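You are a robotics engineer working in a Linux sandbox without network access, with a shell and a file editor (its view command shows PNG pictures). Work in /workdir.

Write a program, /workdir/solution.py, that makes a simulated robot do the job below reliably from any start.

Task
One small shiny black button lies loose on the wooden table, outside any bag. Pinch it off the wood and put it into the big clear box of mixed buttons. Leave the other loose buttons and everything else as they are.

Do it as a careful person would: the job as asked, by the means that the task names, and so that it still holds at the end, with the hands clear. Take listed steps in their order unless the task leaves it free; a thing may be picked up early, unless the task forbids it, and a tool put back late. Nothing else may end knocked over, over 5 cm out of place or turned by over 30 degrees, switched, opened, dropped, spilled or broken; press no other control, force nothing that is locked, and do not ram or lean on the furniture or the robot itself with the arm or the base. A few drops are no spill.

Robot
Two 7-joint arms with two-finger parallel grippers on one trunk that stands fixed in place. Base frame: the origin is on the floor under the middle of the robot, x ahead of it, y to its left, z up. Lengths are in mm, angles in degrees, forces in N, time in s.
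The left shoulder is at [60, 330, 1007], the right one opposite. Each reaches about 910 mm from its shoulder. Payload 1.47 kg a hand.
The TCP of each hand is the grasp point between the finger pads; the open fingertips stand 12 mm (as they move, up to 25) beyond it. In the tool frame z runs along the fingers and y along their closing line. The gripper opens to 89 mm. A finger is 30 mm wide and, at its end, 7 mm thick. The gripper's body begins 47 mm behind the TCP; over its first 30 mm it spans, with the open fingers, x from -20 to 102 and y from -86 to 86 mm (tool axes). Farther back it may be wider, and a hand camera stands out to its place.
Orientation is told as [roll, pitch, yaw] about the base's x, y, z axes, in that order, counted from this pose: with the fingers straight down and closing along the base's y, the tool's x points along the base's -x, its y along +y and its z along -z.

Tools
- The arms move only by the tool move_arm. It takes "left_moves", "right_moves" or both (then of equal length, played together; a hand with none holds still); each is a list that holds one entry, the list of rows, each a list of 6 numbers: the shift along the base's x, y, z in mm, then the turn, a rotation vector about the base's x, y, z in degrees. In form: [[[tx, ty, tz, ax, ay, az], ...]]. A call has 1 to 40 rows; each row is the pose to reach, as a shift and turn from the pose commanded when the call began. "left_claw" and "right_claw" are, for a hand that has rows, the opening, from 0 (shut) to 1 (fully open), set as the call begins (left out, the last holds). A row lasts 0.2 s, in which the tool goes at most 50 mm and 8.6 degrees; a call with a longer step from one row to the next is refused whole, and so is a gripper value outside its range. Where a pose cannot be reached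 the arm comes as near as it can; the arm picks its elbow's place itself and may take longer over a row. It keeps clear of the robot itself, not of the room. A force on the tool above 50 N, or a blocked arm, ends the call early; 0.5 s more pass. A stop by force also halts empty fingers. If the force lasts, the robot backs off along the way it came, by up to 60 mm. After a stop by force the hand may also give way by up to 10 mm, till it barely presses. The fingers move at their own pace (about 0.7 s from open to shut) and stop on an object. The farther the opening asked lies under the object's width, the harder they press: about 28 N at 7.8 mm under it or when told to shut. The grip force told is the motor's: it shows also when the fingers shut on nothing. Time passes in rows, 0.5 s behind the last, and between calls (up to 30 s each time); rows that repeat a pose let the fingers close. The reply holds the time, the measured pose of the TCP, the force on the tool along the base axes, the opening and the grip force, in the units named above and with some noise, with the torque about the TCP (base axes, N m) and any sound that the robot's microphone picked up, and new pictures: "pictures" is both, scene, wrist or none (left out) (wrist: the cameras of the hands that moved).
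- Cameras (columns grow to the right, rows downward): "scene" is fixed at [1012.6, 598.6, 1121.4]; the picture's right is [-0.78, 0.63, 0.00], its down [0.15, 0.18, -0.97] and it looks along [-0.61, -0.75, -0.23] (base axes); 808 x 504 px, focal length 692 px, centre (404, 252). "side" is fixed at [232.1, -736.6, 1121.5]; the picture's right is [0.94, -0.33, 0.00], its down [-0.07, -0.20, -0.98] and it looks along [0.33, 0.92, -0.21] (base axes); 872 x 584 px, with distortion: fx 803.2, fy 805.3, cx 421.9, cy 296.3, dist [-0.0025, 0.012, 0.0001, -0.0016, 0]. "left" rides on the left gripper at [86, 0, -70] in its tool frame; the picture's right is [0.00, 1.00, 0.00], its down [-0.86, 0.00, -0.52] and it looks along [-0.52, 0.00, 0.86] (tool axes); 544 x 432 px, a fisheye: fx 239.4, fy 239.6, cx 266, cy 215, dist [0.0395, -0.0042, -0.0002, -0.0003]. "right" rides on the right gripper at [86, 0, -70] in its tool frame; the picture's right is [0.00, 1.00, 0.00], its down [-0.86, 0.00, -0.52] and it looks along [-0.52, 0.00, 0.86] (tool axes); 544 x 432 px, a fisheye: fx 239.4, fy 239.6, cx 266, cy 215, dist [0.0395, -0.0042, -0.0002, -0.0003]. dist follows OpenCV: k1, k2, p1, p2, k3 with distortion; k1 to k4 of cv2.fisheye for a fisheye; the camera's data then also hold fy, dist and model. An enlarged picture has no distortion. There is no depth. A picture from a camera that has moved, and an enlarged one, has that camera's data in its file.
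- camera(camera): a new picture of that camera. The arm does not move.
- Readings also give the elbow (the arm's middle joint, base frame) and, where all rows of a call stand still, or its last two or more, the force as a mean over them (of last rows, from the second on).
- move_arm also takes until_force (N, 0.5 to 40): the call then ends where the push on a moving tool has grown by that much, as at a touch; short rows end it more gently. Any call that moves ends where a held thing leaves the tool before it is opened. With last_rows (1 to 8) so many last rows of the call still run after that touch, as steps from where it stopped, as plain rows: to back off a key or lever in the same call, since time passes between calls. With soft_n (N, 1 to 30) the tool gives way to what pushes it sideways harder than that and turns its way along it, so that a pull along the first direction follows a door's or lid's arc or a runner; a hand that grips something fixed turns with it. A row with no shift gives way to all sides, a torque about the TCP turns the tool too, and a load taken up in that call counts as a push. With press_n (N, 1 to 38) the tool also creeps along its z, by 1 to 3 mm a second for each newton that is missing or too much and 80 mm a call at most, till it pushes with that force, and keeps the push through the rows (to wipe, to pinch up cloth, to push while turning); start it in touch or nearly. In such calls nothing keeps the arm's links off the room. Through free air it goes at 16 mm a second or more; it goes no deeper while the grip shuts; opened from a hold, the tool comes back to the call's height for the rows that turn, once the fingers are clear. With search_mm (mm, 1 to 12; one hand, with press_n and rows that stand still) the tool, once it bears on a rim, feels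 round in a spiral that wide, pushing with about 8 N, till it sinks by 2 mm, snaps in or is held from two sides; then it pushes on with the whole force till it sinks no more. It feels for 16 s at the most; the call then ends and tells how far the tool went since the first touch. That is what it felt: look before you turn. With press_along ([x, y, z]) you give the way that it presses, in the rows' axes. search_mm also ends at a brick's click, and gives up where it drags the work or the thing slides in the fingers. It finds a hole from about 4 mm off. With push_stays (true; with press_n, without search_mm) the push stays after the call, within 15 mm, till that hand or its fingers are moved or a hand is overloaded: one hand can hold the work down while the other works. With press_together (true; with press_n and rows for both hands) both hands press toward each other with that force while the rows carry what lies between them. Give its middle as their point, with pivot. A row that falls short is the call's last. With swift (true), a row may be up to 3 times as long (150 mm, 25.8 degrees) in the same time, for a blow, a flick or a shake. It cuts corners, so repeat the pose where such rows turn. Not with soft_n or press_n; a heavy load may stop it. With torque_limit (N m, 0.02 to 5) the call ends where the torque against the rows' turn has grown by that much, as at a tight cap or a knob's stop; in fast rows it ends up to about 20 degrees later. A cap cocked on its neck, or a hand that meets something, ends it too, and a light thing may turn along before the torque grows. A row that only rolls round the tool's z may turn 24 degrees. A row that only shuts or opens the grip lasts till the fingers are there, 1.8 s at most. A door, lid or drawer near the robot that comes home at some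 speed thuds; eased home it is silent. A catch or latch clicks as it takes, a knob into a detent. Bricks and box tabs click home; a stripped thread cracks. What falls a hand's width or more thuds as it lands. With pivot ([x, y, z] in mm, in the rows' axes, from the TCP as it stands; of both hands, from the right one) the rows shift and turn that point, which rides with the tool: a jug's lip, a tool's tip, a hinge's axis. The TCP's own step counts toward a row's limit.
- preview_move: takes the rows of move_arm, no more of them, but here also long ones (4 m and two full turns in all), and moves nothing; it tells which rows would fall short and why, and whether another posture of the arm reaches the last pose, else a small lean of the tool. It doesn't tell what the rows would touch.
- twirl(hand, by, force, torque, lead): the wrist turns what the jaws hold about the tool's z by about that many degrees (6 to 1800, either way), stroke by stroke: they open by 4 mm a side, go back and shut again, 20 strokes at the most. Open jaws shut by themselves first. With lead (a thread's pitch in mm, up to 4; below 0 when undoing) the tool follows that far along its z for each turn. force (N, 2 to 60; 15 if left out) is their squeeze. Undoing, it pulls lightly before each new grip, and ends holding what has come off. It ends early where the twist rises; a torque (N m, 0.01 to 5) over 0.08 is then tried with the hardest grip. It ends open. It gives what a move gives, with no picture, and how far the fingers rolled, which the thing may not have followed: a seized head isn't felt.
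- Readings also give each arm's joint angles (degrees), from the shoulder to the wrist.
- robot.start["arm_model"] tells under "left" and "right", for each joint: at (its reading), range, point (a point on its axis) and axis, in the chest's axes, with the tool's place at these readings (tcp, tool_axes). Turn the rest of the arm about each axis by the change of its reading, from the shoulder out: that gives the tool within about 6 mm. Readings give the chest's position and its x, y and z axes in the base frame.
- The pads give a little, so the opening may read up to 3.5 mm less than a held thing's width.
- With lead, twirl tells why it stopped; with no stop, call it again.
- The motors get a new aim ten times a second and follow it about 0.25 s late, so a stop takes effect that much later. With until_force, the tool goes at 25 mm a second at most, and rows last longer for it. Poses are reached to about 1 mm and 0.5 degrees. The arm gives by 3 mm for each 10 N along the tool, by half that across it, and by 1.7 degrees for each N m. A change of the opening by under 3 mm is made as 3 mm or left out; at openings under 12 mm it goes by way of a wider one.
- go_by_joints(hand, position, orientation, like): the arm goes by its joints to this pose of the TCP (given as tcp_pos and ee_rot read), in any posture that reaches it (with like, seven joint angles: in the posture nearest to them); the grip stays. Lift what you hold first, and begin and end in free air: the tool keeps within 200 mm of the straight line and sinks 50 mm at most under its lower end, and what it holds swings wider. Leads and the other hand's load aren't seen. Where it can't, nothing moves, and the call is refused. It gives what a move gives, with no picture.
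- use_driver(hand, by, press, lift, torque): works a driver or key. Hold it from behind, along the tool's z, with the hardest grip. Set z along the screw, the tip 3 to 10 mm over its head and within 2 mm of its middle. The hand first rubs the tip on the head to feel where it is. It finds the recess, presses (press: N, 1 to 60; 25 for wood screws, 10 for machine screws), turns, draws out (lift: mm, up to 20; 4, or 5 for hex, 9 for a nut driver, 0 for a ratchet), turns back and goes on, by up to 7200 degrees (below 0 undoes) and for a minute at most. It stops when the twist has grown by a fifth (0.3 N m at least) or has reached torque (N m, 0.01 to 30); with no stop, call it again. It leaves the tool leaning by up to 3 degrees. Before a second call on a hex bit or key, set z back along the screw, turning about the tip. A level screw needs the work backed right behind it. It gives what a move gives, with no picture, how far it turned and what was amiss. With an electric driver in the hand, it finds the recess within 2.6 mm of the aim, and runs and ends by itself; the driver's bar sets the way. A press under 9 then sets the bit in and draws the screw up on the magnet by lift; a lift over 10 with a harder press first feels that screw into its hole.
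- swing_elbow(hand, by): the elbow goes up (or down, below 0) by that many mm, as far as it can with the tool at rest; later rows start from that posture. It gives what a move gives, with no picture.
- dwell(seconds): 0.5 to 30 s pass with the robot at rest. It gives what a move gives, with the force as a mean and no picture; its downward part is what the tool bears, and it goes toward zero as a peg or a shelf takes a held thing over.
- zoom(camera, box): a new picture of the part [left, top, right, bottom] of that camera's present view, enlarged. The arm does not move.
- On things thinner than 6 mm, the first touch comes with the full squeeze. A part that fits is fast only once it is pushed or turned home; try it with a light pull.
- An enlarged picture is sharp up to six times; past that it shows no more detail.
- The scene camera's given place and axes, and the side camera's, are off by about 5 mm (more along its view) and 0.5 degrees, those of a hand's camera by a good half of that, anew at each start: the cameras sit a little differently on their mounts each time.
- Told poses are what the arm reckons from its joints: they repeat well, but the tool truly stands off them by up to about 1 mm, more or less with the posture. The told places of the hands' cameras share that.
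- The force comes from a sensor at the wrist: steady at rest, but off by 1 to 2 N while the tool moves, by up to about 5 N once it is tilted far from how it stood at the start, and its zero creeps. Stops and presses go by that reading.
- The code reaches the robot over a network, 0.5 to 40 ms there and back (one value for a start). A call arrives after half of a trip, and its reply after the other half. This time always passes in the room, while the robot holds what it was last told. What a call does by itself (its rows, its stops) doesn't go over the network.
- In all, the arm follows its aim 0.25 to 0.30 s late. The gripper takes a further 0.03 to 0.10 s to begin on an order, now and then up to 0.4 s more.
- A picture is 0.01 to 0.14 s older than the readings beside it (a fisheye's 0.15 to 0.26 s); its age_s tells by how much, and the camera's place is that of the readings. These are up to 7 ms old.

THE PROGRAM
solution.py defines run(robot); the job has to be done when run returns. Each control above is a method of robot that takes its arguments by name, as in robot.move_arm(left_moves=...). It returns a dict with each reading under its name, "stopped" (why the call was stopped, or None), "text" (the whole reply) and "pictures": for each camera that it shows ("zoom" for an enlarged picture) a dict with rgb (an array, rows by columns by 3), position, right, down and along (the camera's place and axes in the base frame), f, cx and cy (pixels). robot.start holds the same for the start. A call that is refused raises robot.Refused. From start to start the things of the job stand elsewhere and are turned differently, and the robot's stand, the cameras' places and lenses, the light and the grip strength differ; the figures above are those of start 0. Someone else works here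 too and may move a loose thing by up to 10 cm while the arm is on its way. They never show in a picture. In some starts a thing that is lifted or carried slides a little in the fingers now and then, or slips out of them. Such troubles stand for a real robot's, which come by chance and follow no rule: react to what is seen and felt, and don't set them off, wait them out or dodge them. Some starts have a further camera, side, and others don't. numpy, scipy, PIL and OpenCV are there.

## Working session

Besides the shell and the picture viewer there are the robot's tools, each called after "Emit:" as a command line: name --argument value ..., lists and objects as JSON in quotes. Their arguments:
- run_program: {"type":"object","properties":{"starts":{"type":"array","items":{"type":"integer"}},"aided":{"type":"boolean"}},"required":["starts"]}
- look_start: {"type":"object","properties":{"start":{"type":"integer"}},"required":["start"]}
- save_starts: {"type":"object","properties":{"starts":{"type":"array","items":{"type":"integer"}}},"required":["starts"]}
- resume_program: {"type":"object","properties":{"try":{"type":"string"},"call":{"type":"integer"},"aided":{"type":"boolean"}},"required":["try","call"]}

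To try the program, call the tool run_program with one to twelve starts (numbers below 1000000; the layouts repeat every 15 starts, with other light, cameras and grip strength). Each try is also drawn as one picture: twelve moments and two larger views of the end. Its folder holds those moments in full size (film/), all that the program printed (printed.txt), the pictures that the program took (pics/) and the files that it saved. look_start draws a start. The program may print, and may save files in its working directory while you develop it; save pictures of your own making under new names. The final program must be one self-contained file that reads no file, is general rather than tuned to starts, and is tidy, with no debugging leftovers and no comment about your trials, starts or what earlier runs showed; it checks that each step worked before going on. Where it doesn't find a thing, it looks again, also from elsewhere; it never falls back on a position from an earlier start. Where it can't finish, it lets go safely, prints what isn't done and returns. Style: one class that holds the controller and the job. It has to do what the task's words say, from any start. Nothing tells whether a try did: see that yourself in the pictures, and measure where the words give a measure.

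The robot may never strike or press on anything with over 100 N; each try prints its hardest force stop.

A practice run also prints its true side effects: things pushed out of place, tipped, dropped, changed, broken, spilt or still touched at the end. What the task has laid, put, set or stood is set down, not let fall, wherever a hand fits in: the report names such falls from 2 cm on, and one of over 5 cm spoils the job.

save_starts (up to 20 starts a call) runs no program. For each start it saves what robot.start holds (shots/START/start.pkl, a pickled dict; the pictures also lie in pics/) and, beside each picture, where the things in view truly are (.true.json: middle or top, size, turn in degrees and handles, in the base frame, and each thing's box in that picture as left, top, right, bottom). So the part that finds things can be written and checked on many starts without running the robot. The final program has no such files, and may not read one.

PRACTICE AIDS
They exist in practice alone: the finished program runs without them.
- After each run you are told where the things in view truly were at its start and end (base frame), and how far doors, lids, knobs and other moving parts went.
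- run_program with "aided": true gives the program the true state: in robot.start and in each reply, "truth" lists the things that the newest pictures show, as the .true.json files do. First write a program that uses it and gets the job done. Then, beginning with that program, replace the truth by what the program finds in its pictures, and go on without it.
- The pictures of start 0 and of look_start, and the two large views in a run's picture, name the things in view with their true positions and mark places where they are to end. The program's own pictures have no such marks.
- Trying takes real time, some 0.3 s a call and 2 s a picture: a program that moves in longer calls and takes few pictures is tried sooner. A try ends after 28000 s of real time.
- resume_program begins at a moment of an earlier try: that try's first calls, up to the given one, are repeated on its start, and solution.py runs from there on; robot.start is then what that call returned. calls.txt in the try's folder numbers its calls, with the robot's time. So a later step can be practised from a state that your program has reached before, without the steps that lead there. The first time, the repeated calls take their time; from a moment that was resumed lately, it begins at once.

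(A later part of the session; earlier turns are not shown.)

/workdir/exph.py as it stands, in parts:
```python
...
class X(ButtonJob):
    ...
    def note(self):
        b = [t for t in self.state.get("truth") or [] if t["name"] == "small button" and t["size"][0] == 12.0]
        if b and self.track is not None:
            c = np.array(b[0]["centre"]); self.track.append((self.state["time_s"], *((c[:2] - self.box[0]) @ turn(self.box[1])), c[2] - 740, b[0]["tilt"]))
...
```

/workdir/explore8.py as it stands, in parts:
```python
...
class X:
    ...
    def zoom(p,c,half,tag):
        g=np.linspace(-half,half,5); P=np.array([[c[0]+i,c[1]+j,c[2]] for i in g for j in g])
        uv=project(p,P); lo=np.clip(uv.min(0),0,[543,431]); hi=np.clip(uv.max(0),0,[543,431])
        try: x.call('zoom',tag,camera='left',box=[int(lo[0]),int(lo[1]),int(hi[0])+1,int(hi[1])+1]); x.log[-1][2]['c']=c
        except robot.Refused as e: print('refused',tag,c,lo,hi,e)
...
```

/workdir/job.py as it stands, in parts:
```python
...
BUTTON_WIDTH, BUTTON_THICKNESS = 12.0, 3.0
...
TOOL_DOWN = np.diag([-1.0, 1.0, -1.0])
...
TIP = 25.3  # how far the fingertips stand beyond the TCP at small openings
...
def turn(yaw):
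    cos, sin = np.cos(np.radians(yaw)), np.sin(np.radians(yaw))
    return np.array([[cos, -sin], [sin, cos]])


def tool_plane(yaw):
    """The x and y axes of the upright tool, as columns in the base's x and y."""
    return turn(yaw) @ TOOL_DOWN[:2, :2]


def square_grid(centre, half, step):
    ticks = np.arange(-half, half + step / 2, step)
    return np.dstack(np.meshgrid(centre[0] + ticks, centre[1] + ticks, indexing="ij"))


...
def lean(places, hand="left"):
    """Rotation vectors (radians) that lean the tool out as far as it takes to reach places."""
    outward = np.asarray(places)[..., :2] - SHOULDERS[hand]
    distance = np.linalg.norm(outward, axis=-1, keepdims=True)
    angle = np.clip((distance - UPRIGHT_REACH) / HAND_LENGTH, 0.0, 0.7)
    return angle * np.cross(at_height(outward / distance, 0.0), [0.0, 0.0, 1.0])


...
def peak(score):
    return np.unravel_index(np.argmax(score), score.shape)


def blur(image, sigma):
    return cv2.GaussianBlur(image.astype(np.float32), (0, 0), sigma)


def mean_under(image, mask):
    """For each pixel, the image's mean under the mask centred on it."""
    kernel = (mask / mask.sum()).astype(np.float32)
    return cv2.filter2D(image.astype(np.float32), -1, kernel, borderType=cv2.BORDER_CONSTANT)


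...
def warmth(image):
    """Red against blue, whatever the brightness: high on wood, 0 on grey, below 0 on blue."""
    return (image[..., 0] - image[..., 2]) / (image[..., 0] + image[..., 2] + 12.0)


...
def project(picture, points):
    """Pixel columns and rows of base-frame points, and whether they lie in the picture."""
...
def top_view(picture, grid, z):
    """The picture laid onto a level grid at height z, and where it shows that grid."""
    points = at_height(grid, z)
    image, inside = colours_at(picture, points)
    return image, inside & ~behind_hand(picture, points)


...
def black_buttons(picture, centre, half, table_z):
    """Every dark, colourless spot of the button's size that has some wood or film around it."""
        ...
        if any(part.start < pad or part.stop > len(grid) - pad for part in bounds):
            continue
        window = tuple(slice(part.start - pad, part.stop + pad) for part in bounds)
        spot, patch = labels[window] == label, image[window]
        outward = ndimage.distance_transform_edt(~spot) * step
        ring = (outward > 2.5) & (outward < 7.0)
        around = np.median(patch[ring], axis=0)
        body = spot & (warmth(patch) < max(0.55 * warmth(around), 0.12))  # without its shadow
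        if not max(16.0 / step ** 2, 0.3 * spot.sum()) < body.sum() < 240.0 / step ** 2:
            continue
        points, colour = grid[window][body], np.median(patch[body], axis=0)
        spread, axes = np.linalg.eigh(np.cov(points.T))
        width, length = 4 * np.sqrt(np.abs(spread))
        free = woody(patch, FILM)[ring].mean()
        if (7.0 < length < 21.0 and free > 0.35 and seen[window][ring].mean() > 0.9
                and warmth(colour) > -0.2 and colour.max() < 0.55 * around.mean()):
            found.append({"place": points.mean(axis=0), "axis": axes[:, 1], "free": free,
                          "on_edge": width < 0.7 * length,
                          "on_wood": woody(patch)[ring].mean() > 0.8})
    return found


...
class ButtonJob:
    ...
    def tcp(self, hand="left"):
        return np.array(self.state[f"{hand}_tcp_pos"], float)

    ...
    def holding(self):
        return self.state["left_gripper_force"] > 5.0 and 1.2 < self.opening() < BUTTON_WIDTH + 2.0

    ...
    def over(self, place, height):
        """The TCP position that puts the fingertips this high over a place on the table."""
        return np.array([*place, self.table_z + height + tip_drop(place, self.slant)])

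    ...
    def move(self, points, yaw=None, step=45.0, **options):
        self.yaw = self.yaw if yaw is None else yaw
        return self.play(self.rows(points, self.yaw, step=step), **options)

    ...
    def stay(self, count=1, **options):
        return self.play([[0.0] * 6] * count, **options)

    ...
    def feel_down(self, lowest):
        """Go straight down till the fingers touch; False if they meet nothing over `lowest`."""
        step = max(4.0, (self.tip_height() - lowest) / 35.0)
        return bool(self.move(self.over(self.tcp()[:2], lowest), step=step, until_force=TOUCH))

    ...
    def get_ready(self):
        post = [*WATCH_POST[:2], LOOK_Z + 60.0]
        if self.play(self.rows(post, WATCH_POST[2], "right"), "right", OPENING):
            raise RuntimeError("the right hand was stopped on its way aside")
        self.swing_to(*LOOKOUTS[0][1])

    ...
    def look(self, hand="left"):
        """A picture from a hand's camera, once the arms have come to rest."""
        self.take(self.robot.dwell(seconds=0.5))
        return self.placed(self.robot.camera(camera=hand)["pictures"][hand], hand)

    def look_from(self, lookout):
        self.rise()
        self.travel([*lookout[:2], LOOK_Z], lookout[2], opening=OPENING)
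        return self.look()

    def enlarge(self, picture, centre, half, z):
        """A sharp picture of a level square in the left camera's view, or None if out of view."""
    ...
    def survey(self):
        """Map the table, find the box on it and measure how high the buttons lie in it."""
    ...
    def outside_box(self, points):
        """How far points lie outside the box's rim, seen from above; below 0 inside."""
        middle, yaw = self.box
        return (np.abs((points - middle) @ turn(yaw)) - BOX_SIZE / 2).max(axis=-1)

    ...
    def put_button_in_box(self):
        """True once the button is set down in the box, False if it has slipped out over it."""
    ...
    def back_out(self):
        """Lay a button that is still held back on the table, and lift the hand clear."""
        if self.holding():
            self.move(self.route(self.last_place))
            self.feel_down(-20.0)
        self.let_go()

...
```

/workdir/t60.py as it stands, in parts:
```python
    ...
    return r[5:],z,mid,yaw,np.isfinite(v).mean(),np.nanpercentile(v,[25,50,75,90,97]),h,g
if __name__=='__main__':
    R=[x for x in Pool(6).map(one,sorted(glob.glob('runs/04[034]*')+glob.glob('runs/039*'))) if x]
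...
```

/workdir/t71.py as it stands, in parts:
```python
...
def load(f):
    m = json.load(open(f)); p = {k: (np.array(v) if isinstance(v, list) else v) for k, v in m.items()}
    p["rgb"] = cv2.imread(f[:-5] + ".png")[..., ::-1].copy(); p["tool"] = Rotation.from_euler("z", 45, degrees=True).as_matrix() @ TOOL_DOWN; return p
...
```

```bash
cd /workdir && rm -f v/m.png && cat > plat.py <<'E'
from job import *
LARGE = (10.0, 11.0, 12.0, 13.0)
def roundness(image, step):
    """For each pixel, how plainly a large, whole disc of one colour is centred on it."""
    image = np.log(blur(image, 0.4 / step) + 20.0)
    slope = np.gradient(image, step, axis=(0, 1))
    x, y = np.moveaxis(square_grid((0.0, 0.0), 14.0, step), -1, 0)
    radius, bearing = np.hypot(x, y), np.arctan2(y, x)
    best = 0.0
    arcs = []
    for angle in np.radians(np.arange(0, 360, 30)):
        edge = np.linalg.norm(np.cos(angle) * slope[0] + np.sin(angle) * slope[1], axis=-1)
        edge = np.minimum(edge, 0.4)
        arcs.append([np.log(0.02 + mean_under(edge, (np.abs(radius - r) < 0.5) & (np.cos(bearing - angle) > 0.965))) for r in LARGE])
    outline = np.exp(np.mean(arcs, axis=0))
    face = (radius > 4.5) & (radius < 8.5)
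    mottle = np.sqrt(np.abs(mean_under(image ** 2, face) - mean_under(image, face) ** 2).sum(axis=-1))
    return outline.max(axis=0), mottle
if __name__ == "__main__":
    import glob, pickle, time
    tiles = []
    for f in sorted(glob.glob("runs/082*/w.pkl")):
        pair, box, z0, top = pickle.load(open(f, "rb")); t = time.time()
        g = square_grid(box[0], 70.0, 0.5); H = np.arange(48.0, 78.0, 1.0)
        S = []
        for h in H:
            a, b = (roundness(top_view(p, g, z0 + h)[0], 0.5) for p in pair)
            S.append([np.sqrt(a[0] * b[0]), (a[1] + b[1]) / 2])
        S = np.array(S); sc = S[:, 0] - 0.3 * S[:, 1]
        im = top_view(pair[0], g, z0 + 64)[0].astype(np.uint8)[..., ::-1].copy(); out = []
        for k in range(6):
            i = peak(sc); p = g[i[1:]]; L = (p - box[0]) @ turn(box[1])
            out.append(f"({L[0]:.0f},{L[1]:.0f},h{H[i[0]]:.0f} o{S[i[0],0][i[1:]]:.2f} m{S[i[0],1][i[1:]]:.2f})")
            cv2.circle(im, (int(i[2]), int(i[1])), 23, (0, 255, 0), 1); cv2.putText(im, str(k), (int(i[2]) - 5, int(i[1]) + 5), 0, .5, (0, 0, 255), 2)
            sc[:, np.linalg.norm(g - p, axis=-1) < 10] = -1
        print(f[14:18], top, f"{time.time()-t:.1f}s", " ".join(out)); tiles.append(cv2.resize(im, (420, 420)))
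    cv2.imwrite("v/m.png", np.vstack([np.hstack(tiles[i:i+3]) for i in range(0, 6, 3)]))
E
python3 plat.py
```

```text
1066 71.0 20.2s (-4,12,h72 o0.38 m0.14) (35,-41,h66 o0.37 m0.15) (-60,-9,h61 o0.37 m0.15) (51,-26,h69 o0.34 m0.09) (-41,-22,h66 o0.36 m0.17) (25,-24,h70 o0.35 m0.13)
1067 69.0 19.6s (-58,-8,h53 o0.38 m0.15) (22,-28,h73 o0.39 m0.16) (33,-19,h48 o0.38 m0.16) (-62,-18,h77 o0.38 m0.16) (37,-42,h60 o0.38 m0.18) (10,-22,h54 o0.37 m0.19)
1071 68.0 19.6s (-2,12,h69 o0.39 m0.16) (36,-40,h63 o0.39 m0.19) (-59,-8,h60 o0.38 m0.17) (52,-25,h65 o0.35 m0.12) (-39,-21,h63 o0.37 m0.19) (26,-24,h67 o0.36 m0.18)
1073 70.0 19.6s (-4,15,h64 o0.38 m0.17) (-62,-7,h57 o0.38 m0.16) (34,-40,h62 o0.39 m0.20) (23,-25,h71 o0.38 m0.18) (51,-25,h64 o0.36 m0.14) (-42,-20,h61 o0.37 m0.18)
1078 68.0 21.1s (-56,-7,h53 o0.37 m0.16) (24,-28,h76 o0.37 m0.16) (33,-19,h52 o0.37 m0.17) (37,-41,h63 o0.37 m0.18) (-4,8,h76 o0.38 m0.22) (-60,-17,h77 o0.35 m0.16)
1080 70.0 20.8s (-2,13,h70 o0.37 m0.19) (-57,-6,h58 o0.37 m0.20) (53,-24,h66 o0.35 m0.16) (38,-39,h60 o0.38 m0.25) (-38,-18,h60 o0.37 m0.22) (26,-22,h67 o0.36 m0.24)
```

View /workdir/v/m.png

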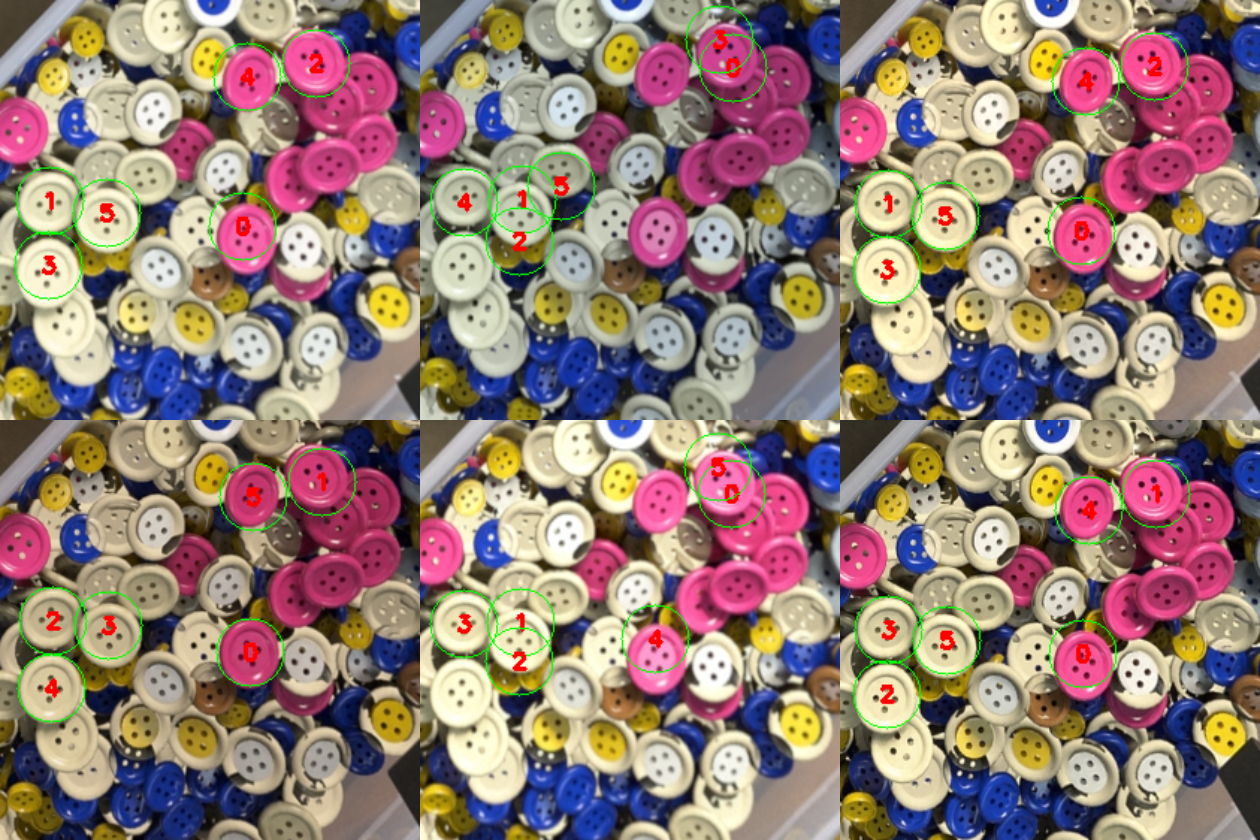

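```bash
cd /workdir && rm -f v/m.png && python3 - <<'E'
from job import *
import glob, pickle
tiles = []
for f in sorted(glob.glob("runs/082*/w.pkl")):
    pair, box, z0, top = pickle.load(open(f, "rb"))
    g = square_grid(box[0], 70.0, 0.5)
    print(f[14:18], box[0], z0, [(np.round(p["tcp"]).tolist(), np.round(p["position"]).tolist(), p.get("age_s")) for p in pair])
    a, b = (top_view(p, g, z0 + 64)[0] for p in pair)
    im = np.dstack([a[..., 1], b[..., 1], b[..., 1]]).astype(np.uint8)
    tiles.append(im)
cv2.imwrite("v/m.png", np.vstack([np.hstack(tiles[i:i+3]) for i in range(0, 6, 3)]))
E
```

```text
1066 [647. -71.] 744.0 [([557.0, -70.0, 1041.0], [496.0, -131.0, 1111.0], 0.175), ([626.0, -0.0, 1040.0], [566.0, -61.0, 1111.0], 0.18)]
1067 [719. -71.] 741.0 [([612.0, -34.0, 1039.0], [551.0, -96.0, 1110.0], 0.239), ([614.0, -32.0, 1039.0], [553.0, -94.0, 1110.0], 0.215)]
1071 [680. -35.] 747.0 [([590.0, -35.0, 1040.0], [528.0, -97.0, 1110.0], 0.24), ([644.0, 20.0, 1040.0], [583.0, -42.0, 1111.0], 0.235)]
1073 [719.   1.] 732.0 [([629.0, 1.0, 1040.0], [568.0, -60.0, 1111.0], 0.173), ([644.0, 17.0, 1040.0], [583.0, -43.0, 1111.0], 0.184)]
1078 [ 683. -104.] 744.0 [([585.0, -72.0, 1039.0], [524.0, -134.0, 1109.0], 0.221), ([588.0, -70.0, 1038.0], [526.0, -131.0, 1108.0], 0.247)]
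1080 [644. -71.] 741.0 [([554.0, -72.0, 1040.0], [492.0, -134.0, 1110.0], 0.166), ([624.0, -0.0, 1040.0], [563.0, -61.0, 1111.0], 0.187)]
```

View /workdir/v/m.png

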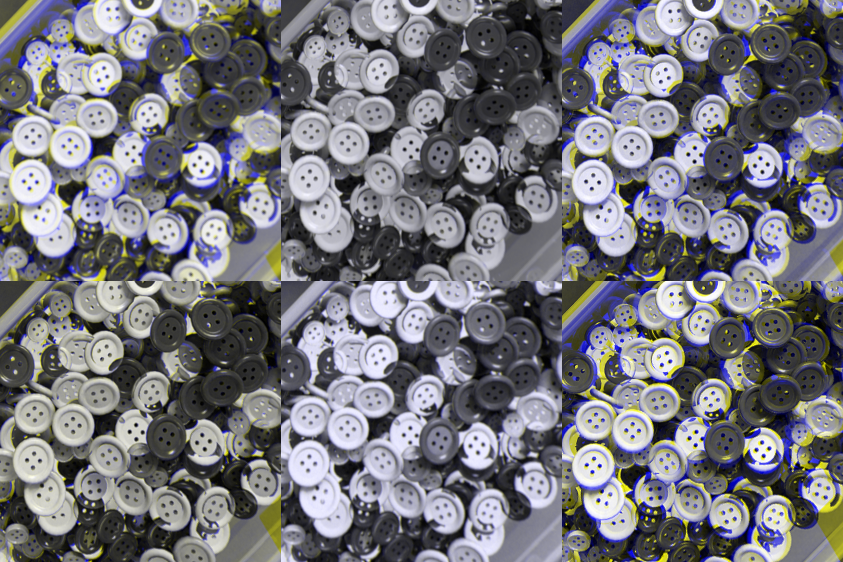

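```bash
cd /workdir && { sed -n '2,/^if __name__/p' plat.py | head -n -1; cat <<'E'

import pickle
SPOTS = {"cream": (25, -24, 67), "pinkA": (-3, 13, 69), "pinkB": (-40, -21, 63), "pinkC": (-59, -8, 59)}
class W(ButtonJob):
    def take(self, reply):
        ButtonJob.take(self, reply)
        b = [t for t in reply.get("truth") or [] if t["name"] == "small button" and t["size"][0] == 12.0 and (self.box is None or self.i is None or self.outside_box(np.array(t["centre"][:2])) < 0)]
        if b and reply.get("time_s"): self.rec.append((reply["time_s"], *b[0]["centre"], b[0]["tilt"]))
    def straddle(self, place, yaw, offset):
        self.offset = offset
        return ButtonJob.straddle(self, place, yaw, offset)
    def carry(self):
        global LANDING
        self.spot = turn(self.box[1]) @ SPOTS[self.var][:2] + self.box[0]
        LANDING = self.spot - 30.0 * tool_plane(self.yaw)[:, 0] - self.box[0]
        return ButtonJob.carry(self)
    def set_down(self):
        h = SPOTS[self.var][2]
        p = self.enlarge(self.look(), self.spot, 32.0, self.seen_z + h)
        p["position"] = p["position"] - p["tool"] @ self.camera_error
        g = square_grid(self.spot, 30.0, 0.5)
        im = top_view(p, g, self.table_z + h)[0]
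        o, m = roundness(im, 0.5)
        sc = (o - 0.3 * m) * (np.linalg.norm(g - self.spot, axis=-1) < 12.0)
        target = g[peak(sc)]
        im = im.astype(np.uint8); cv2.circle(im, tuple(int(v) for v in peak(sc)[::-1]), 21, (0, 255, 0), 1); self.ims.append(im)
        place = target
        for _ in range(6):
            tool = Rotation.from_rotvec(lean(place)).as_matrix() @ Rotation.from_euler("z", self.yaw, degrees=True).as_matrix() @ TOOL_DOWN
            place = target - (tool @ [self.offset, 0.0, TIP])[:2]
        self.move(self.over(place, self.heap_top + 6.0), step=15.0)
        if not self.holding(): return False
        self.feel_down(h + 1.0)
        if not self.holding(): return False
        self.stay()
        self.i = len(self.rec) - 1; self.target = target
        self.note += f" lean={np.degrees(np.linalg.norm(lean(place))):.0f}"
        self.move(self.tcp() + [0.0, 0.0, BUTTON_THICKNESS + 1.0], opening=BUTTON_WIDTH + 5.0)
        return True
    def table_is_clear(self):
        if self.i is None: self.note += " slip"; return True
        self.look_from(self.lookouts[1])
        for _ in range(30): self.take(self.robot.dwell(seconds=1.5))
        p = self.enlarge(self.look(), self.spot, 40.0, self.seen_z + 60)
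        self.ims.append(top_view(p, square_grid(self.spot, 30.0, 0.5), self.seen_z + 60)[0].astype(np.uint8))
        R = np.array(self.rec[self.i:]); d = np.linalg.norm(np.diff(R[:, 1:4], axis=0), axis=1); t = R[1:, 0] - R[0, 0]
        L = np.c_[(R[:, 1:3] - self.target), R[:, 3] - 740, np.minimum(R[:, 4], 180 - R[:, 4])]
        self.note += " " + " > ".join(",".join(f"{v:.0f}" for v in L[j]) for j in (0, 1, -1)) + " | " + " ".join(f"{a:.0f}s:{b:.0f}" for a, b in zip(t, d) if b >= 2.5)
        pickle.dump((self.note, R, self.box, self.ims), open("w.pkl", "wb"))
        return True
def run(robot):
    j = W(robot); j.rec = []; j.i = None; j.ims = []; j.note = j.var = VARIANTS[np.random.default_rng().integers(len(VARIANTS))]
    try:
        j.get_ready(); j.survey(); j.put_button_in_box()
    except RuntimeError as e: j.note += str(e); j.back_out()
    print(j.note[:300])
    j.move([300.0, 620.0, 1150.0], 150.0)
VARIANTS = list(SPOTS)
E
} > exp23.py; cat job.py exp23.py > solution.py; python3 -c "import solution"
```

```text
(no output)
```

Emit:
run_program --starts '[1081,1082,1083,1084,1085,1086,1087,1088,1089,1090,1091,1095]' --aided true

```text
start 1081: the program ran to its end; ended at 139 s after 99 calls; force stops 0; side effects: none; picture: runs/083_start1081/film.png
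truly, at the start (base frame, mm): small button middle [395.0, 206.0, 741.0], turned 1.0 degrees; button box middle [652.0, -70.0, 779.0], turned -44.0 degrees; baseball cap middle [507.0, 317.0, 768.0]; large button middle [538.0, 44.0, 742.0], turned 52.0 degrees; zip bag middle [511.0, 124.0, 740.0]; large button middle [554.0, 71.0, 742.0], turned 12.0 degrees; large button middle [581.0, 87.0, 742.0], turned -28.0 degrees; small button middle [621.0, 109.0, 741.0], turned 79.0 degrees; zip bag middle [649.0, 133.0, 741.0]
truly, at the end (base frame, mm): small button middle [598.0, -25.0, 785.0], turned -79.0 degrees; button box middle [652.0, -70.0, 779.0], turned -44.0 degrees
pinkC lean=0 -1,-1,60,0 > 6,1,61,64 > -5,7,49,64 | 1s:7 2s:5 10s:5 18s:17 20s:18 66s:15 67s:5

start 1082: the program ran to its end; ended at 50 s after 35 calls; force stops 0; side effects: none; picture: runs/083_start1082/film.png
truly, at the start (base frame, mm): small button middle [536.0, 95.0, 741.0], turned 137.0 degrees; button box middle [722.0, -70.0, 779.0], turned -44.0 degrees; large button middle [608.0, 44.0, 742.0], turned 52.0 degrees; large button middle [625.0, 71.0, 742.0], turned 12.0 degrees; baseball cap middle [577.0, 317.0, 768.0]; zip bag middle [581.0, 124.0, 740.0]
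truly, at the end (base frame, mm): small button middle [717.0, -99.0, 796.0], turned -151.0 degrees; button box middle [722.0, -70.0, 779.0], turned -44.0 degrees
cream slip

start 1083: the program ran to its end; ended at 115 s after 73 calls; force stops 0; side effects: none; picture: runs/083_start1083/film.png
truly, at the start (base frame, mm): small button middle [439.0, 176.0, 741.0], turned 110.0 degrees; button box middle [687.0, -35.0, 779.0], turned -44.0 degrees; baseball cap middle [542.0, 352.0, 768.0]; zip bag middle [546.0, 159.0, 740.0]; large button middle [590.0, 106.0, 742.0], turned 12.0 degrees; large button middle [573.0, 79.0, 742.0], turned 52.0 degrees; large button middle [616.0, 122.0, 742.0], turned -28.0 degrees; small button middle [656.0, 144.0, 741.0], turned 79.0 degrees; zip bag middle [685.0, 168.0, 741.0]; zip bag middle [717.0, 244.0, 741.0]; zip bag middle [716.0, 226.0, 740.0]
truly, at the end (base frame, mm): small button middle [633.0, -4.0, 796.0], turned 159.0 degrees; button box middle [687.0, -35.0, 779.0], turned -44.0 degrees
pinkC lean=0 -1,-2,61,2 > -5,-6,57,21 > -3,-6,56,19 | 1s:7

start 1084: the program ran to its end; ended at 182 s after 125 calls; force stops 0; side effects: none; picture: runs/083_start1084/film.png
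truly, at the start (base frame, mm): small button middle [474.0, 209.0, 741.0], turned -42.0 degrees; button box middle [722.0, -70.0, 779.0], turned -44.0 degrees; large button middle [608.0, 44.0, 742.0], turned 52.0 degrees; large button middle [625.0, 71.0, 742.0], turned 12.0 degrees; zip bag middle [581.0, 124.0, 740.0]; large button middle [652.0, 87.0, 742.0], turned -28.0 degrees
truly, at the end (base frame, mm): small button middle [729.0, -49.0, 796.0], turned -88.0 degrees; button box middle [723.0, -71.0, 779.0], turned -44.0 degrees
pinkA lean=15 0,-0,76,15 > 5,20,60,38 > 6,15,56,40 | 1s:26 6s:5

start 1085: the program ran to its end; ended at 53 s after 35 calls; force stops 0; side effects: small button was let fall 2 cm into its place; picture: runs/083_start1085/film.png
truly, at the start (base frame, mm): small button middle [415.0, 275.0, 741.0], turned 134.0 degrees; button box middle [722.0, 0.0, 779.0], turned -44.0 degrees; baseball cap middle [577.0, 387.0, 768.0]; zip bag middle [581.0, 195.0, 740.0]; large button middle [625.0, 142.0, 742.0], turned 12.0 degrees; large button middle [608.0, 114.0, 742.0], turned 52.0 degrees; large button middle [652.0, 158.0, 742.0], turned -28.0 degrees; small button middle [692.0, 179.0, 741.0], turned 79.0 degrees; zip bag middle [720.0, 204.0, 741.0]; zip bag middle [752.0, 280.0, 741.0]; zip bag middle [752.0, 262.0, 740.0]
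truly, at the end (base frame, mm): small button middle [695.0, 41.0, 789.0], turned -8.0 degrees; button box middle [722.0, 0.0, 779.0], turned -44.0 degrees
cream slip

start 1086: the program ran to its end; ended at 126 s after 84 calls; force stops 0; side effects: none; picture: runs/083_start1086/film.png
truly, at the start (base frame, mm): small button middle [641.0, 250.0, 741.0], turned 159.0 degrees; button box middle [687.0, -35.0, 779.0], turned -44.0 degrees; large button middle [573.0, 79.0, 742.0], turned 52.0 degrees
truly, at the end (base frame, mm): small button middle [634.0, 3.0, 787.0], turned -119.0 degrees; button box middle [687.0, -35.0, 779.0], turned -44.0 degrees
pinkC lean=0 0,0,62,2 > 1,-6,53,11 > 0,0,47,36 | 1s:11 8s:5

start 1087: the program ran to its end; ended at 269 s after 550 calls; force stops 0; side effects: none; picture: runs/083_start1087/film.png
truly, at the start (base frame, mm): small button middle [407.0, 207.0, 741.0], turned -171.0 degrees; button box middle [722.0, -70.0, 779.0], turned -44.0 degrees; baseball cap middle [577.0, 317.0, 768.0]; zip bag middle [581.0, 124.0, 740.0]; large button middle [625.0, 71.0, 742.0], turned 12.0 degrees; large button middle [608.0, 44.0, 742.0], turned 52.0 degrees
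truly, at the end (base frame, mm): small button middle [591.0, 93.0, 746.0], turned 21.0 degrees; button box middle [722.0, -70.0, 779.0], turned -44.0 degrees
pinkCthe button would not stay in the fingers

start 1088: the program ran to its end; ended at 141 s after 100 calls; force stops 0; side effects: small button was let fall 2 cm into its place; picture: runs/083_start1088/film.png
truly, at the start (base frame, mm): small button middle [450.0, 275.0, 741.0], turned -94.0 degrees; button box middle [722.0, 0.0, 779.0], turned -44.0 degrees; baseball cap middle [577.0, 387.0, 768.0]; zip bag middle [581.0, 195.0, 740.0]
truly, at the end (base frame, mm): small button middle [720.0, -26.0, 789.0], turned -6.0 degrees; button box middle [722.0, 0.0, 779.0], turned -44.0 degrees
cream lean=12 -0,1,73,12 > -3,8,50,12 > -2,8,49,24 | 1s:24

start 1089: the program ran to its end; ended at 145 s after 102 calls; force stops 0; side effects: none; picture: runs/083_start1089/film.png
truly, at the start (base frame, mm): small button middle [421.0, 159.0, 741.0], turned 60.0 degrees; button box middle [722.0, -70.0, 779.0], turned -44.0 degrees; baseball cap middle [577.0, 317.0, 768.0]; large button middle [608.0, 44.0, 742.0], turned 52.0 degrees; zip bag middle [581.0, 124.0, 740.0]; large button middle [625.0, 71.0, 742.0], turned 12.0 degrees
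truly, at the end (base frame, mm): small button middle [678.0, -44.0, 790.0], turned -58.0 degrees; button box middle [722.0, -70.0, 779.0], turned -44.0 degrees
pinkC lean=1 -1,-1,63,0 > 6,-11,50,79 > 6,-11,50,79 | 1s:18

start 1090: the program ran to its end; ended at 117 s after 74 calls; force stops 0; side effects: none; picture: runs/083_start1090/film.png
truly, at the start (base frame, mm): small button middle [428.0, 274.0, 741.0], turned 79.0 degrees; button box middle [722.0, 0.0, 779.0], turned -44.0 degrees; baseball cap middle [578.0, 387.0, 768.0]; zip bag middle [581.0, 195.0, 740.0]; large button middle [625.0, 142.0, 742.0], turned 12.0 degrees; large button middle [608.0, 114.0, 742.0], turned 52.0 degrees; large button middle [652.0, 157.0, 742.0], turned -28.0 degrees; small button middle [692.0, 179.0, 741.0], turned 79.0 degrees; zip bag middle [720.0, 204.0, 741.0]; zip bag middle [752.0, 279.0, 741.0]; zip bag middle [752.0, 262.0, 740.0]
truly, at the end (base frame, mm): small button middle [677.0, 16.0, 790.0], turned -174.0 degrees; button box middle [722.0, 0.0, 779.0], turned -44.0 degrees
pinkB lean=0 -1,-1,65,0 > 0,1,50,16 > -1,2,50,46 | 1s:15

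start 1091: the program ran to its end; ended at 119 s after 73 calls; force stops 0; side effects: none; picture: runs/083_start1091/film.png
truly, at the start (base frame, mm): small button middle [455.0, 189.0, 741.0], turned 50.0 degrees; button box middle [722.0, -70.0, 779.0], turned -44.0 degrees; baseball cap middle [577.0, 317.0, 768.0]; zip bag middle [581.0, 124.0, 740.0]; large button middle [625.0, 71.0, 742.0], turned 12.0 degrees; large button middle [608.0, 44.0, 742.0], turned 52.0 degrees; large button middle [652.0, 87.0, 742.0], turned -28.0 degrees
truly, at the end (base frame, mm): small button middle [728.0, -49.0, 793.0], turned 38.0 degrees; button box middle [722.0, -70.0, 779.0], turned -44.0 degrees
pinkA lean=16 0,2,76,16 > 2,8,56,81 > 0,9,53,17 | 1s:21 38s:4

start 1095: the program ran to its end; ended at 122 s after 78 calls; force stops 0; side effects: none; picture: runs/083_start1095/film.png
truly, at the start (base frame, mm): small button middle [443.0, 164.0, 741.0], turned 13.0 degrees; button box middle [652.0, -70.0, 779.0], turned -44.0 degrees; baseball cap middle [507.0, 317.0, 768.0]; zip bag middle [511.0, 124.0, 740.0]; large button middle [554.0, 71.0, 742.0], turned 12.0 degrees; large button middle [538.0, 44.0, 742.0], turned 52.0 degrees; large button middle [581.0, 87.0, 742.0], turned -28.0 degrees; small button middle [621.0, 109.0, 741.0], turned 79.0 degrees; zip bag middle [649.0, 133.0, 741.0]; zip bag middle [681.0, 209.0, 741.0]; zip bag middle [681.0, 191.0, 740.0]
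truly, at the end (base frame, mm): small button middle [654.0, -57.0, 796.0], turned 90.0 degrees; button box middle [652.0, -70.0, 779.0], turned -44.0 degrees
pinkA lean=1 -1,0,71,1 > 0,2,56,15 > 0,2,56,15 | 1s:15
```

```bash
cd /workdir && rm -f v/m.png && python3 - <<'E'
import glob, pickle, cv2, numpy as np
cols = []
for f in sorted(glob.glob("runs/083*/w.pkl")):
    note, R, box, ims = pickle.load(open(f, "rb"))
    c = np.vstack([cv2.resize(i[..., ::-1], (160, 160)) for i in (ims[-2], ims[-1])]); cv2.putText(c, f[14:18] + note[:5], (2, 12), 0, .45, (0, 255, 255), 1); cols.append(c)
cv2.imwrite("v/m.png", np.hstack(cols))
E
ls runs/083_start1087/pics | wc -l; awk '{print $4}' runs/083_start1087/calls.txt | cut -c1 | tr -d '\n' | sed 's/zz*/z/g' | head -c 600
```

```text
750
mgmdcmdcdczmdczmmdczmmdczmmdcmmmdczmdczmmdczmmdczmmdczmmmmdczmdczmdczmdczmdczmdczmdczmdczmdczmdczmdczmdczmdczmdczmdczmdczmdczmdczmdczmdczmdczmdczmdczmdczmdczmdczmdczmdczmdczmdczmdczmdczmdczmdczmdczmdczmdczmdczmdczmdczmdczmdczmdczmdczmdczmdczmdczmdczmdczmdczmdczmdczmdczmdczmdczmdczmdczmdczmdczmdczmdczmdczmdczmdczmdczmdczmdczmdczmdczmdczmmm
```

View /workdir/v/m.png

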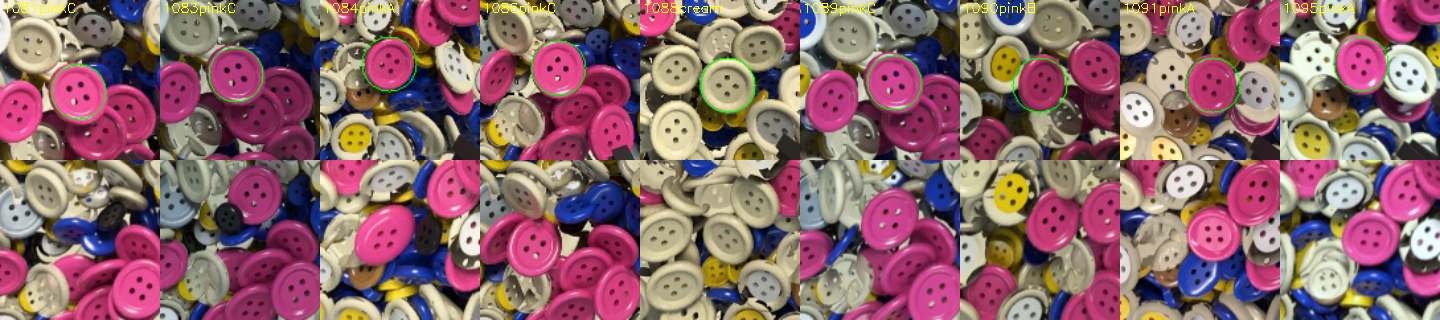

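View /workdir/runs/083_start1087/film.png

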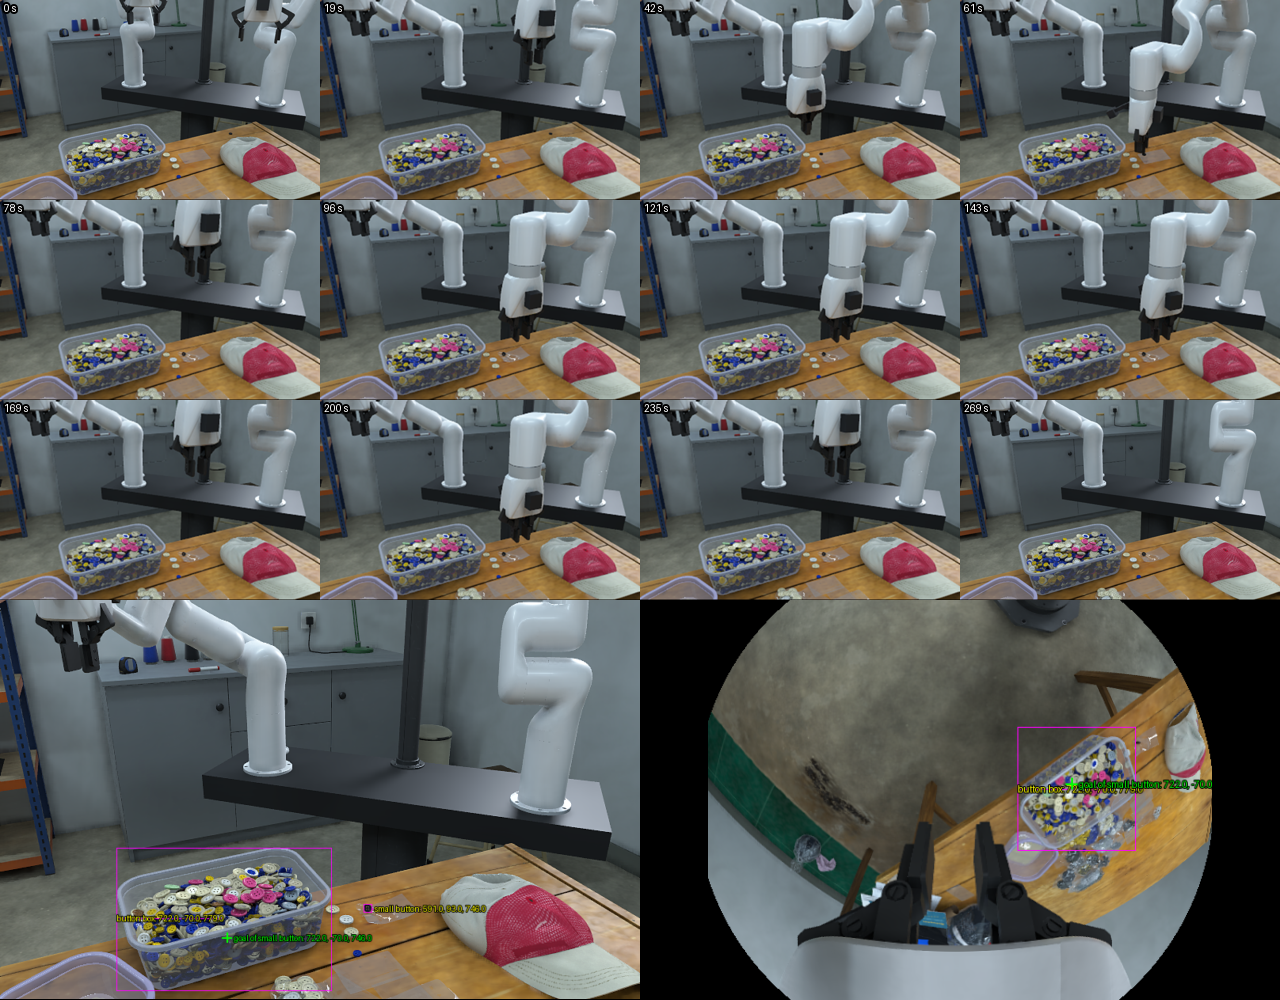

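```bash
cd /workdir && rm -f v/m.png && cat -n runs/083_start1087/calls.txt | sed -n 22,75p | awk '{printf "%s:%s:%s ", $2,$3,substr($5,1,4)}'; echo; ls runs/083_start1087/pics | grep png | sed -n 10,62p | tr '\n' ' '
```

```text
22:32.6:move 23:33.6:dwel 24:33.7:came 25:33.7:zoom 26:34.5:move 27:36.3:move 28:37.3:dwel 29:37.4:came 30:41.9:move 31:42.9:move 32:43.7:move 33:44.7:dwel 34:44.7:came 35:44.8:zoom 36:44.8:zoom 37:46.0:move 38:47.0:dwel 39:47.0:came 40:47.1:zoom 41:49.1:move 42:55.2:move 43:56.2:dwel 44:56.2:came 45:56.2:zoom 46:57.3:move 47:59.1:move 48:60.1:dwel 49:60.1:came 50:60.2:zoom 51:61.2:move 52:63.0:move 53:64.0:dwel 54:64.1:came 55:64.1:zoom 56:64.9:move 57:67.1:move 58:68.6:move 59:70.4:move 60:71.4:dwel 61:71.4:came 62:71.5:zoom 63:71.5:zoom 64:72.7:move 65:73.7:dwel 66:73.8:came 67:73.8:zoom 68:74.6:move 69:75.6:dwel 70:75.6:came 71:75.7:zoom 72:75.7:zoom 73:75.7:zoom 74:75.8:zoom 75:75.8:zoom 
018_zoom.png 023_left.png 024_zoom.png 028_left.png 029_zoom.png 034_right.png 040_left.png 041_zoom.png 042_zoom.png 046_left.png 047_zoom.png 052_left.png 053_zoom.png 057_left.png 058_zoom.png 063_left.png 064_zoom.png 071_left.png 072_zoom.png 073_zoom.png 077_left.png 078_zoom.png 081_left.png 082_zoom.png 083_zoom.png 084_zoom.png 085_zoom.png 086_zoom.png 087_zoom.png 088_zoom.png 089_zoom.png 090_zoom.png 094_left.png 095_zoom.png 096_zoom.png 097_zoom.png 098_zoom.png 099_zoom.png 100_zoom.png 103_left.png 104_zoom.png 108_left.png 109_zoom.png 112_left.png 113_zoom.png 114_zoom.png 115_zoom.png 116_zoom.png 117_zoom.png 118_zoom.png 119_zoom.png 120_zoom.png 124_left.png 
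```

```bash
cd /workdir && rm -f v/m.png && python3 - <<'E'
import cv2, numpy as np
ims = []
for n in (47, 53, 58, 64, 78, 109):
    im = cv2.resize(cv2.imread(f"runs/083_start1087/pics/{n:03d}_zoom.png"), (400, 400), interpolation=cv2.INTER_AREA); cv2.putText(im, str(n), (2, 16), 0, .6, (0, 255, 255), 2); ims.append(im)
cv2.imwrite("v/m.png", np.vstack([np.hstack(ims[:3]), np.hstack(ims[3:])]))
E
cat runs/083_start1087/pics/078_zoom.json | tr -d ' \n' | head -c 700
```

```text
{"position":[589.0,92.9,939.1],"right":[-1.0,0.0008,0.0007],"down":[0.0011,0.8566,0.5158],"along":[-0.0002,0.5158,-0.8566],"f":505.1,"cx":271.8,"cy":641.9,"age_s":0.208}
```

View /workdir/v/m.png

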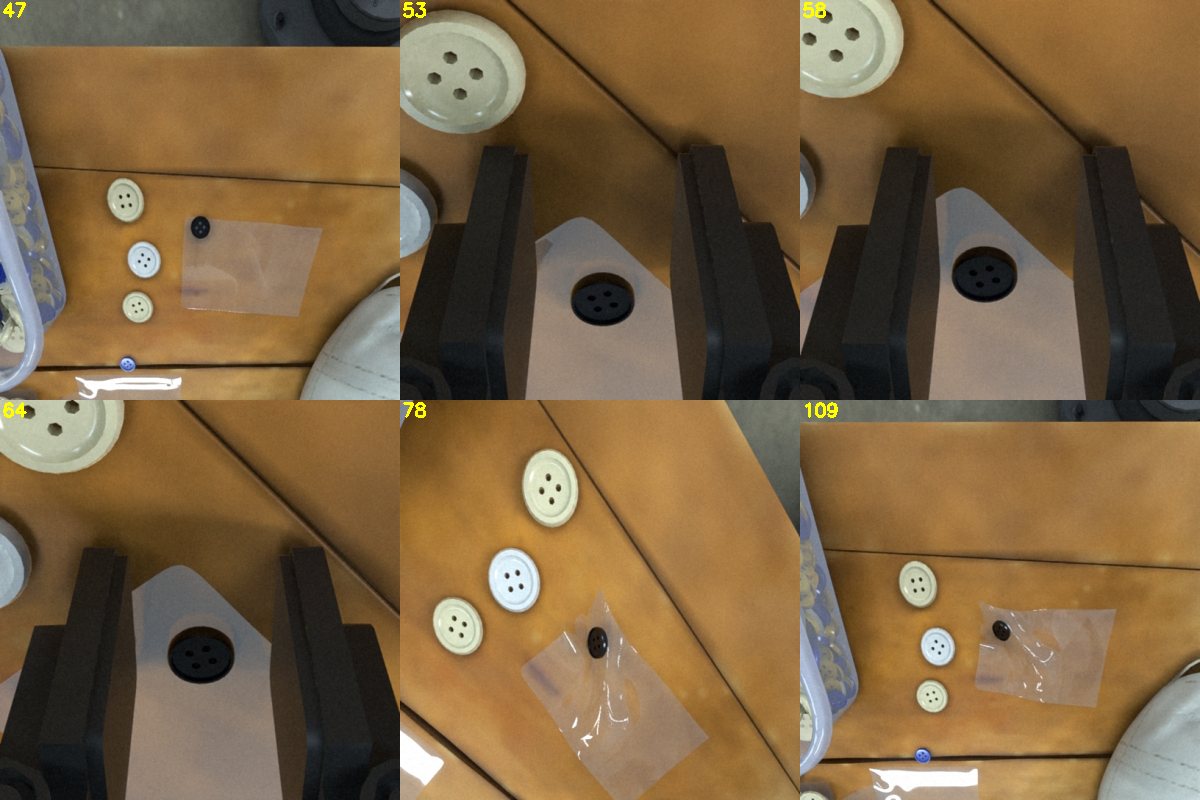

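```bash
cd /workdir && cat > t75.py <<'E'
from job import *
import json, glob
def load(f):
    p = json.load(open(f[:-3] + "json")); p = {k: (np.array(v) if isinstance(v, list) else v) for k, v in p.items()}
    p["rgb"] = cv2.imread(f)[..., ::-1].copy()
    down, along = p["down"], p["along"]
    p["tool"] = np.array([-0.857 * down - 0.515 * along, p["right"], -0.515 * down + 0.857 * along]).T
    return p
for f in sorted(glob.glob("runs/083_start1087/pics/*zoom.png"))[14:48]:
    p = load(f)
    r = black_buttons(p, np.array([591.0, 93.0]), 70.0, 740.0)
    c, rw, ins = project(p, np.array([591.0, 93.0, 746.0]))
    if ins: print(f[-12:-9], p["position"].round(), [(b["place"].round().tolist(), round(b["free"], 2), bool(b["on_edge"]), bool(b["on_wood"])) for b in r])
E
python3 t75.py
```

```text
083 [589.  93. 939.] []
095 [ 589.   69. 1111.] []
096 [ 589.   69. 1111.] []
097 [ 589.   69. 1111.] []
098 [ 589.   69. 1111.] []
099 [ 589.   69. 1111.] []
104 [ 468.   89. 1111.] [([589.0, 91.0], np.float64(0.91), True, False)]
109 [588.  90. 940.] []
113 [588.  90. 940.] []
114 [588.  90. 940.] []
115 [588.  90. 940.] []
116 [588.  90. 940.] []
117 [588.  90. 940.] []
118 [588.  90. 940.] []
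119 [588.  90. 940.] []
125 [ 588.   69. 1109.] []
126 [ 588.   69. 1109.] []
127 [ 588.   69. 1109.] []
128 [ 588.   69. 1109.] []
129 [ 588.   69. 1109.] []
135 [ 470.   88. 1111.] [([589.0, 91.0], np.float64(0.91), True, False)]
140 [588.  90. 940.] []
144 [588.  90. 940.] []
```

```bash
cd /workdir && rm -f v/m.png && cat > t76.py <<'E'
import re, sys
src = open("job.py").read()
src = src.replace("        if not max(16.0 / step ** 2", "        if np.linalg.norm(grid[window][spot].mean(0) - centre) < 15: print('  spot', spot.sum() * step ** 2, 'body', body.sum() * step ** 2, around.round(), round(float(warmth(around)), 2), np.median(patch[spot], axis=0).round()); DBG.append(np.hstack([patch, patch * 0 + 255 * spot[..., None], patch * 0 + 255 * body[..., None]]))\n        if not max(16.0 / step ** 2")
src = src.replace("        if (7.0 < length < 21.0", "        if np.linalg.norm(points.mean(0) - centre) < 15: print('  len', length, width, 'free', free, seen[window][ring].mean(), colour, warmth(colour))\n        if (7.0 < length < 21.0")
DBG = []
exec(src)
exec(open("t75.py").read().split("for f in sorted")[0].replace("from job import *", ""))
for n in (78, 109, 96, 104):
    print(n); black_buttons(load(f"runs/083_start1087/pics/{n:03d}_zoom.png"), np.array([591.0, 93.0]), 70.0, 740.0)
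if DBG: cv2.imwrite("v/m.png", np.vstack([cv2.resize(d[..., ::-1].astype(np.uint8), (480, 160)) for d in DBG]))
E
python3 t76.py
```

```text
78
  spot 92.48000000000002 body 28.160000000000004 [165. 134. 101.] 0.23 [41. 32. 24.]
  len 9.064597306490041 8.049721804244133 free 0.9276642738818333 1.0 [51.101723 49.929165 51.13453 ] -0.00028718027
109
  spot 92.96000000000002 body 20.960000000000004 [150. 123.  98.] 0.2 [37. 28. 20.]
96
  spot 75.36000000000001 body 18.560000000000002 [166. 137. 107.] 0.21 [53. 42. 31.]
104
  spot 68.96000000000001 body 31.360000000000007 [160. 132. 105.] 0.2 [63. 55. 47.]
  len 7.942266213634894 5.363531844699765 free 0.9064155385520895 1.0 [64.86212  63.753334 61.993874] 0.020656278
```

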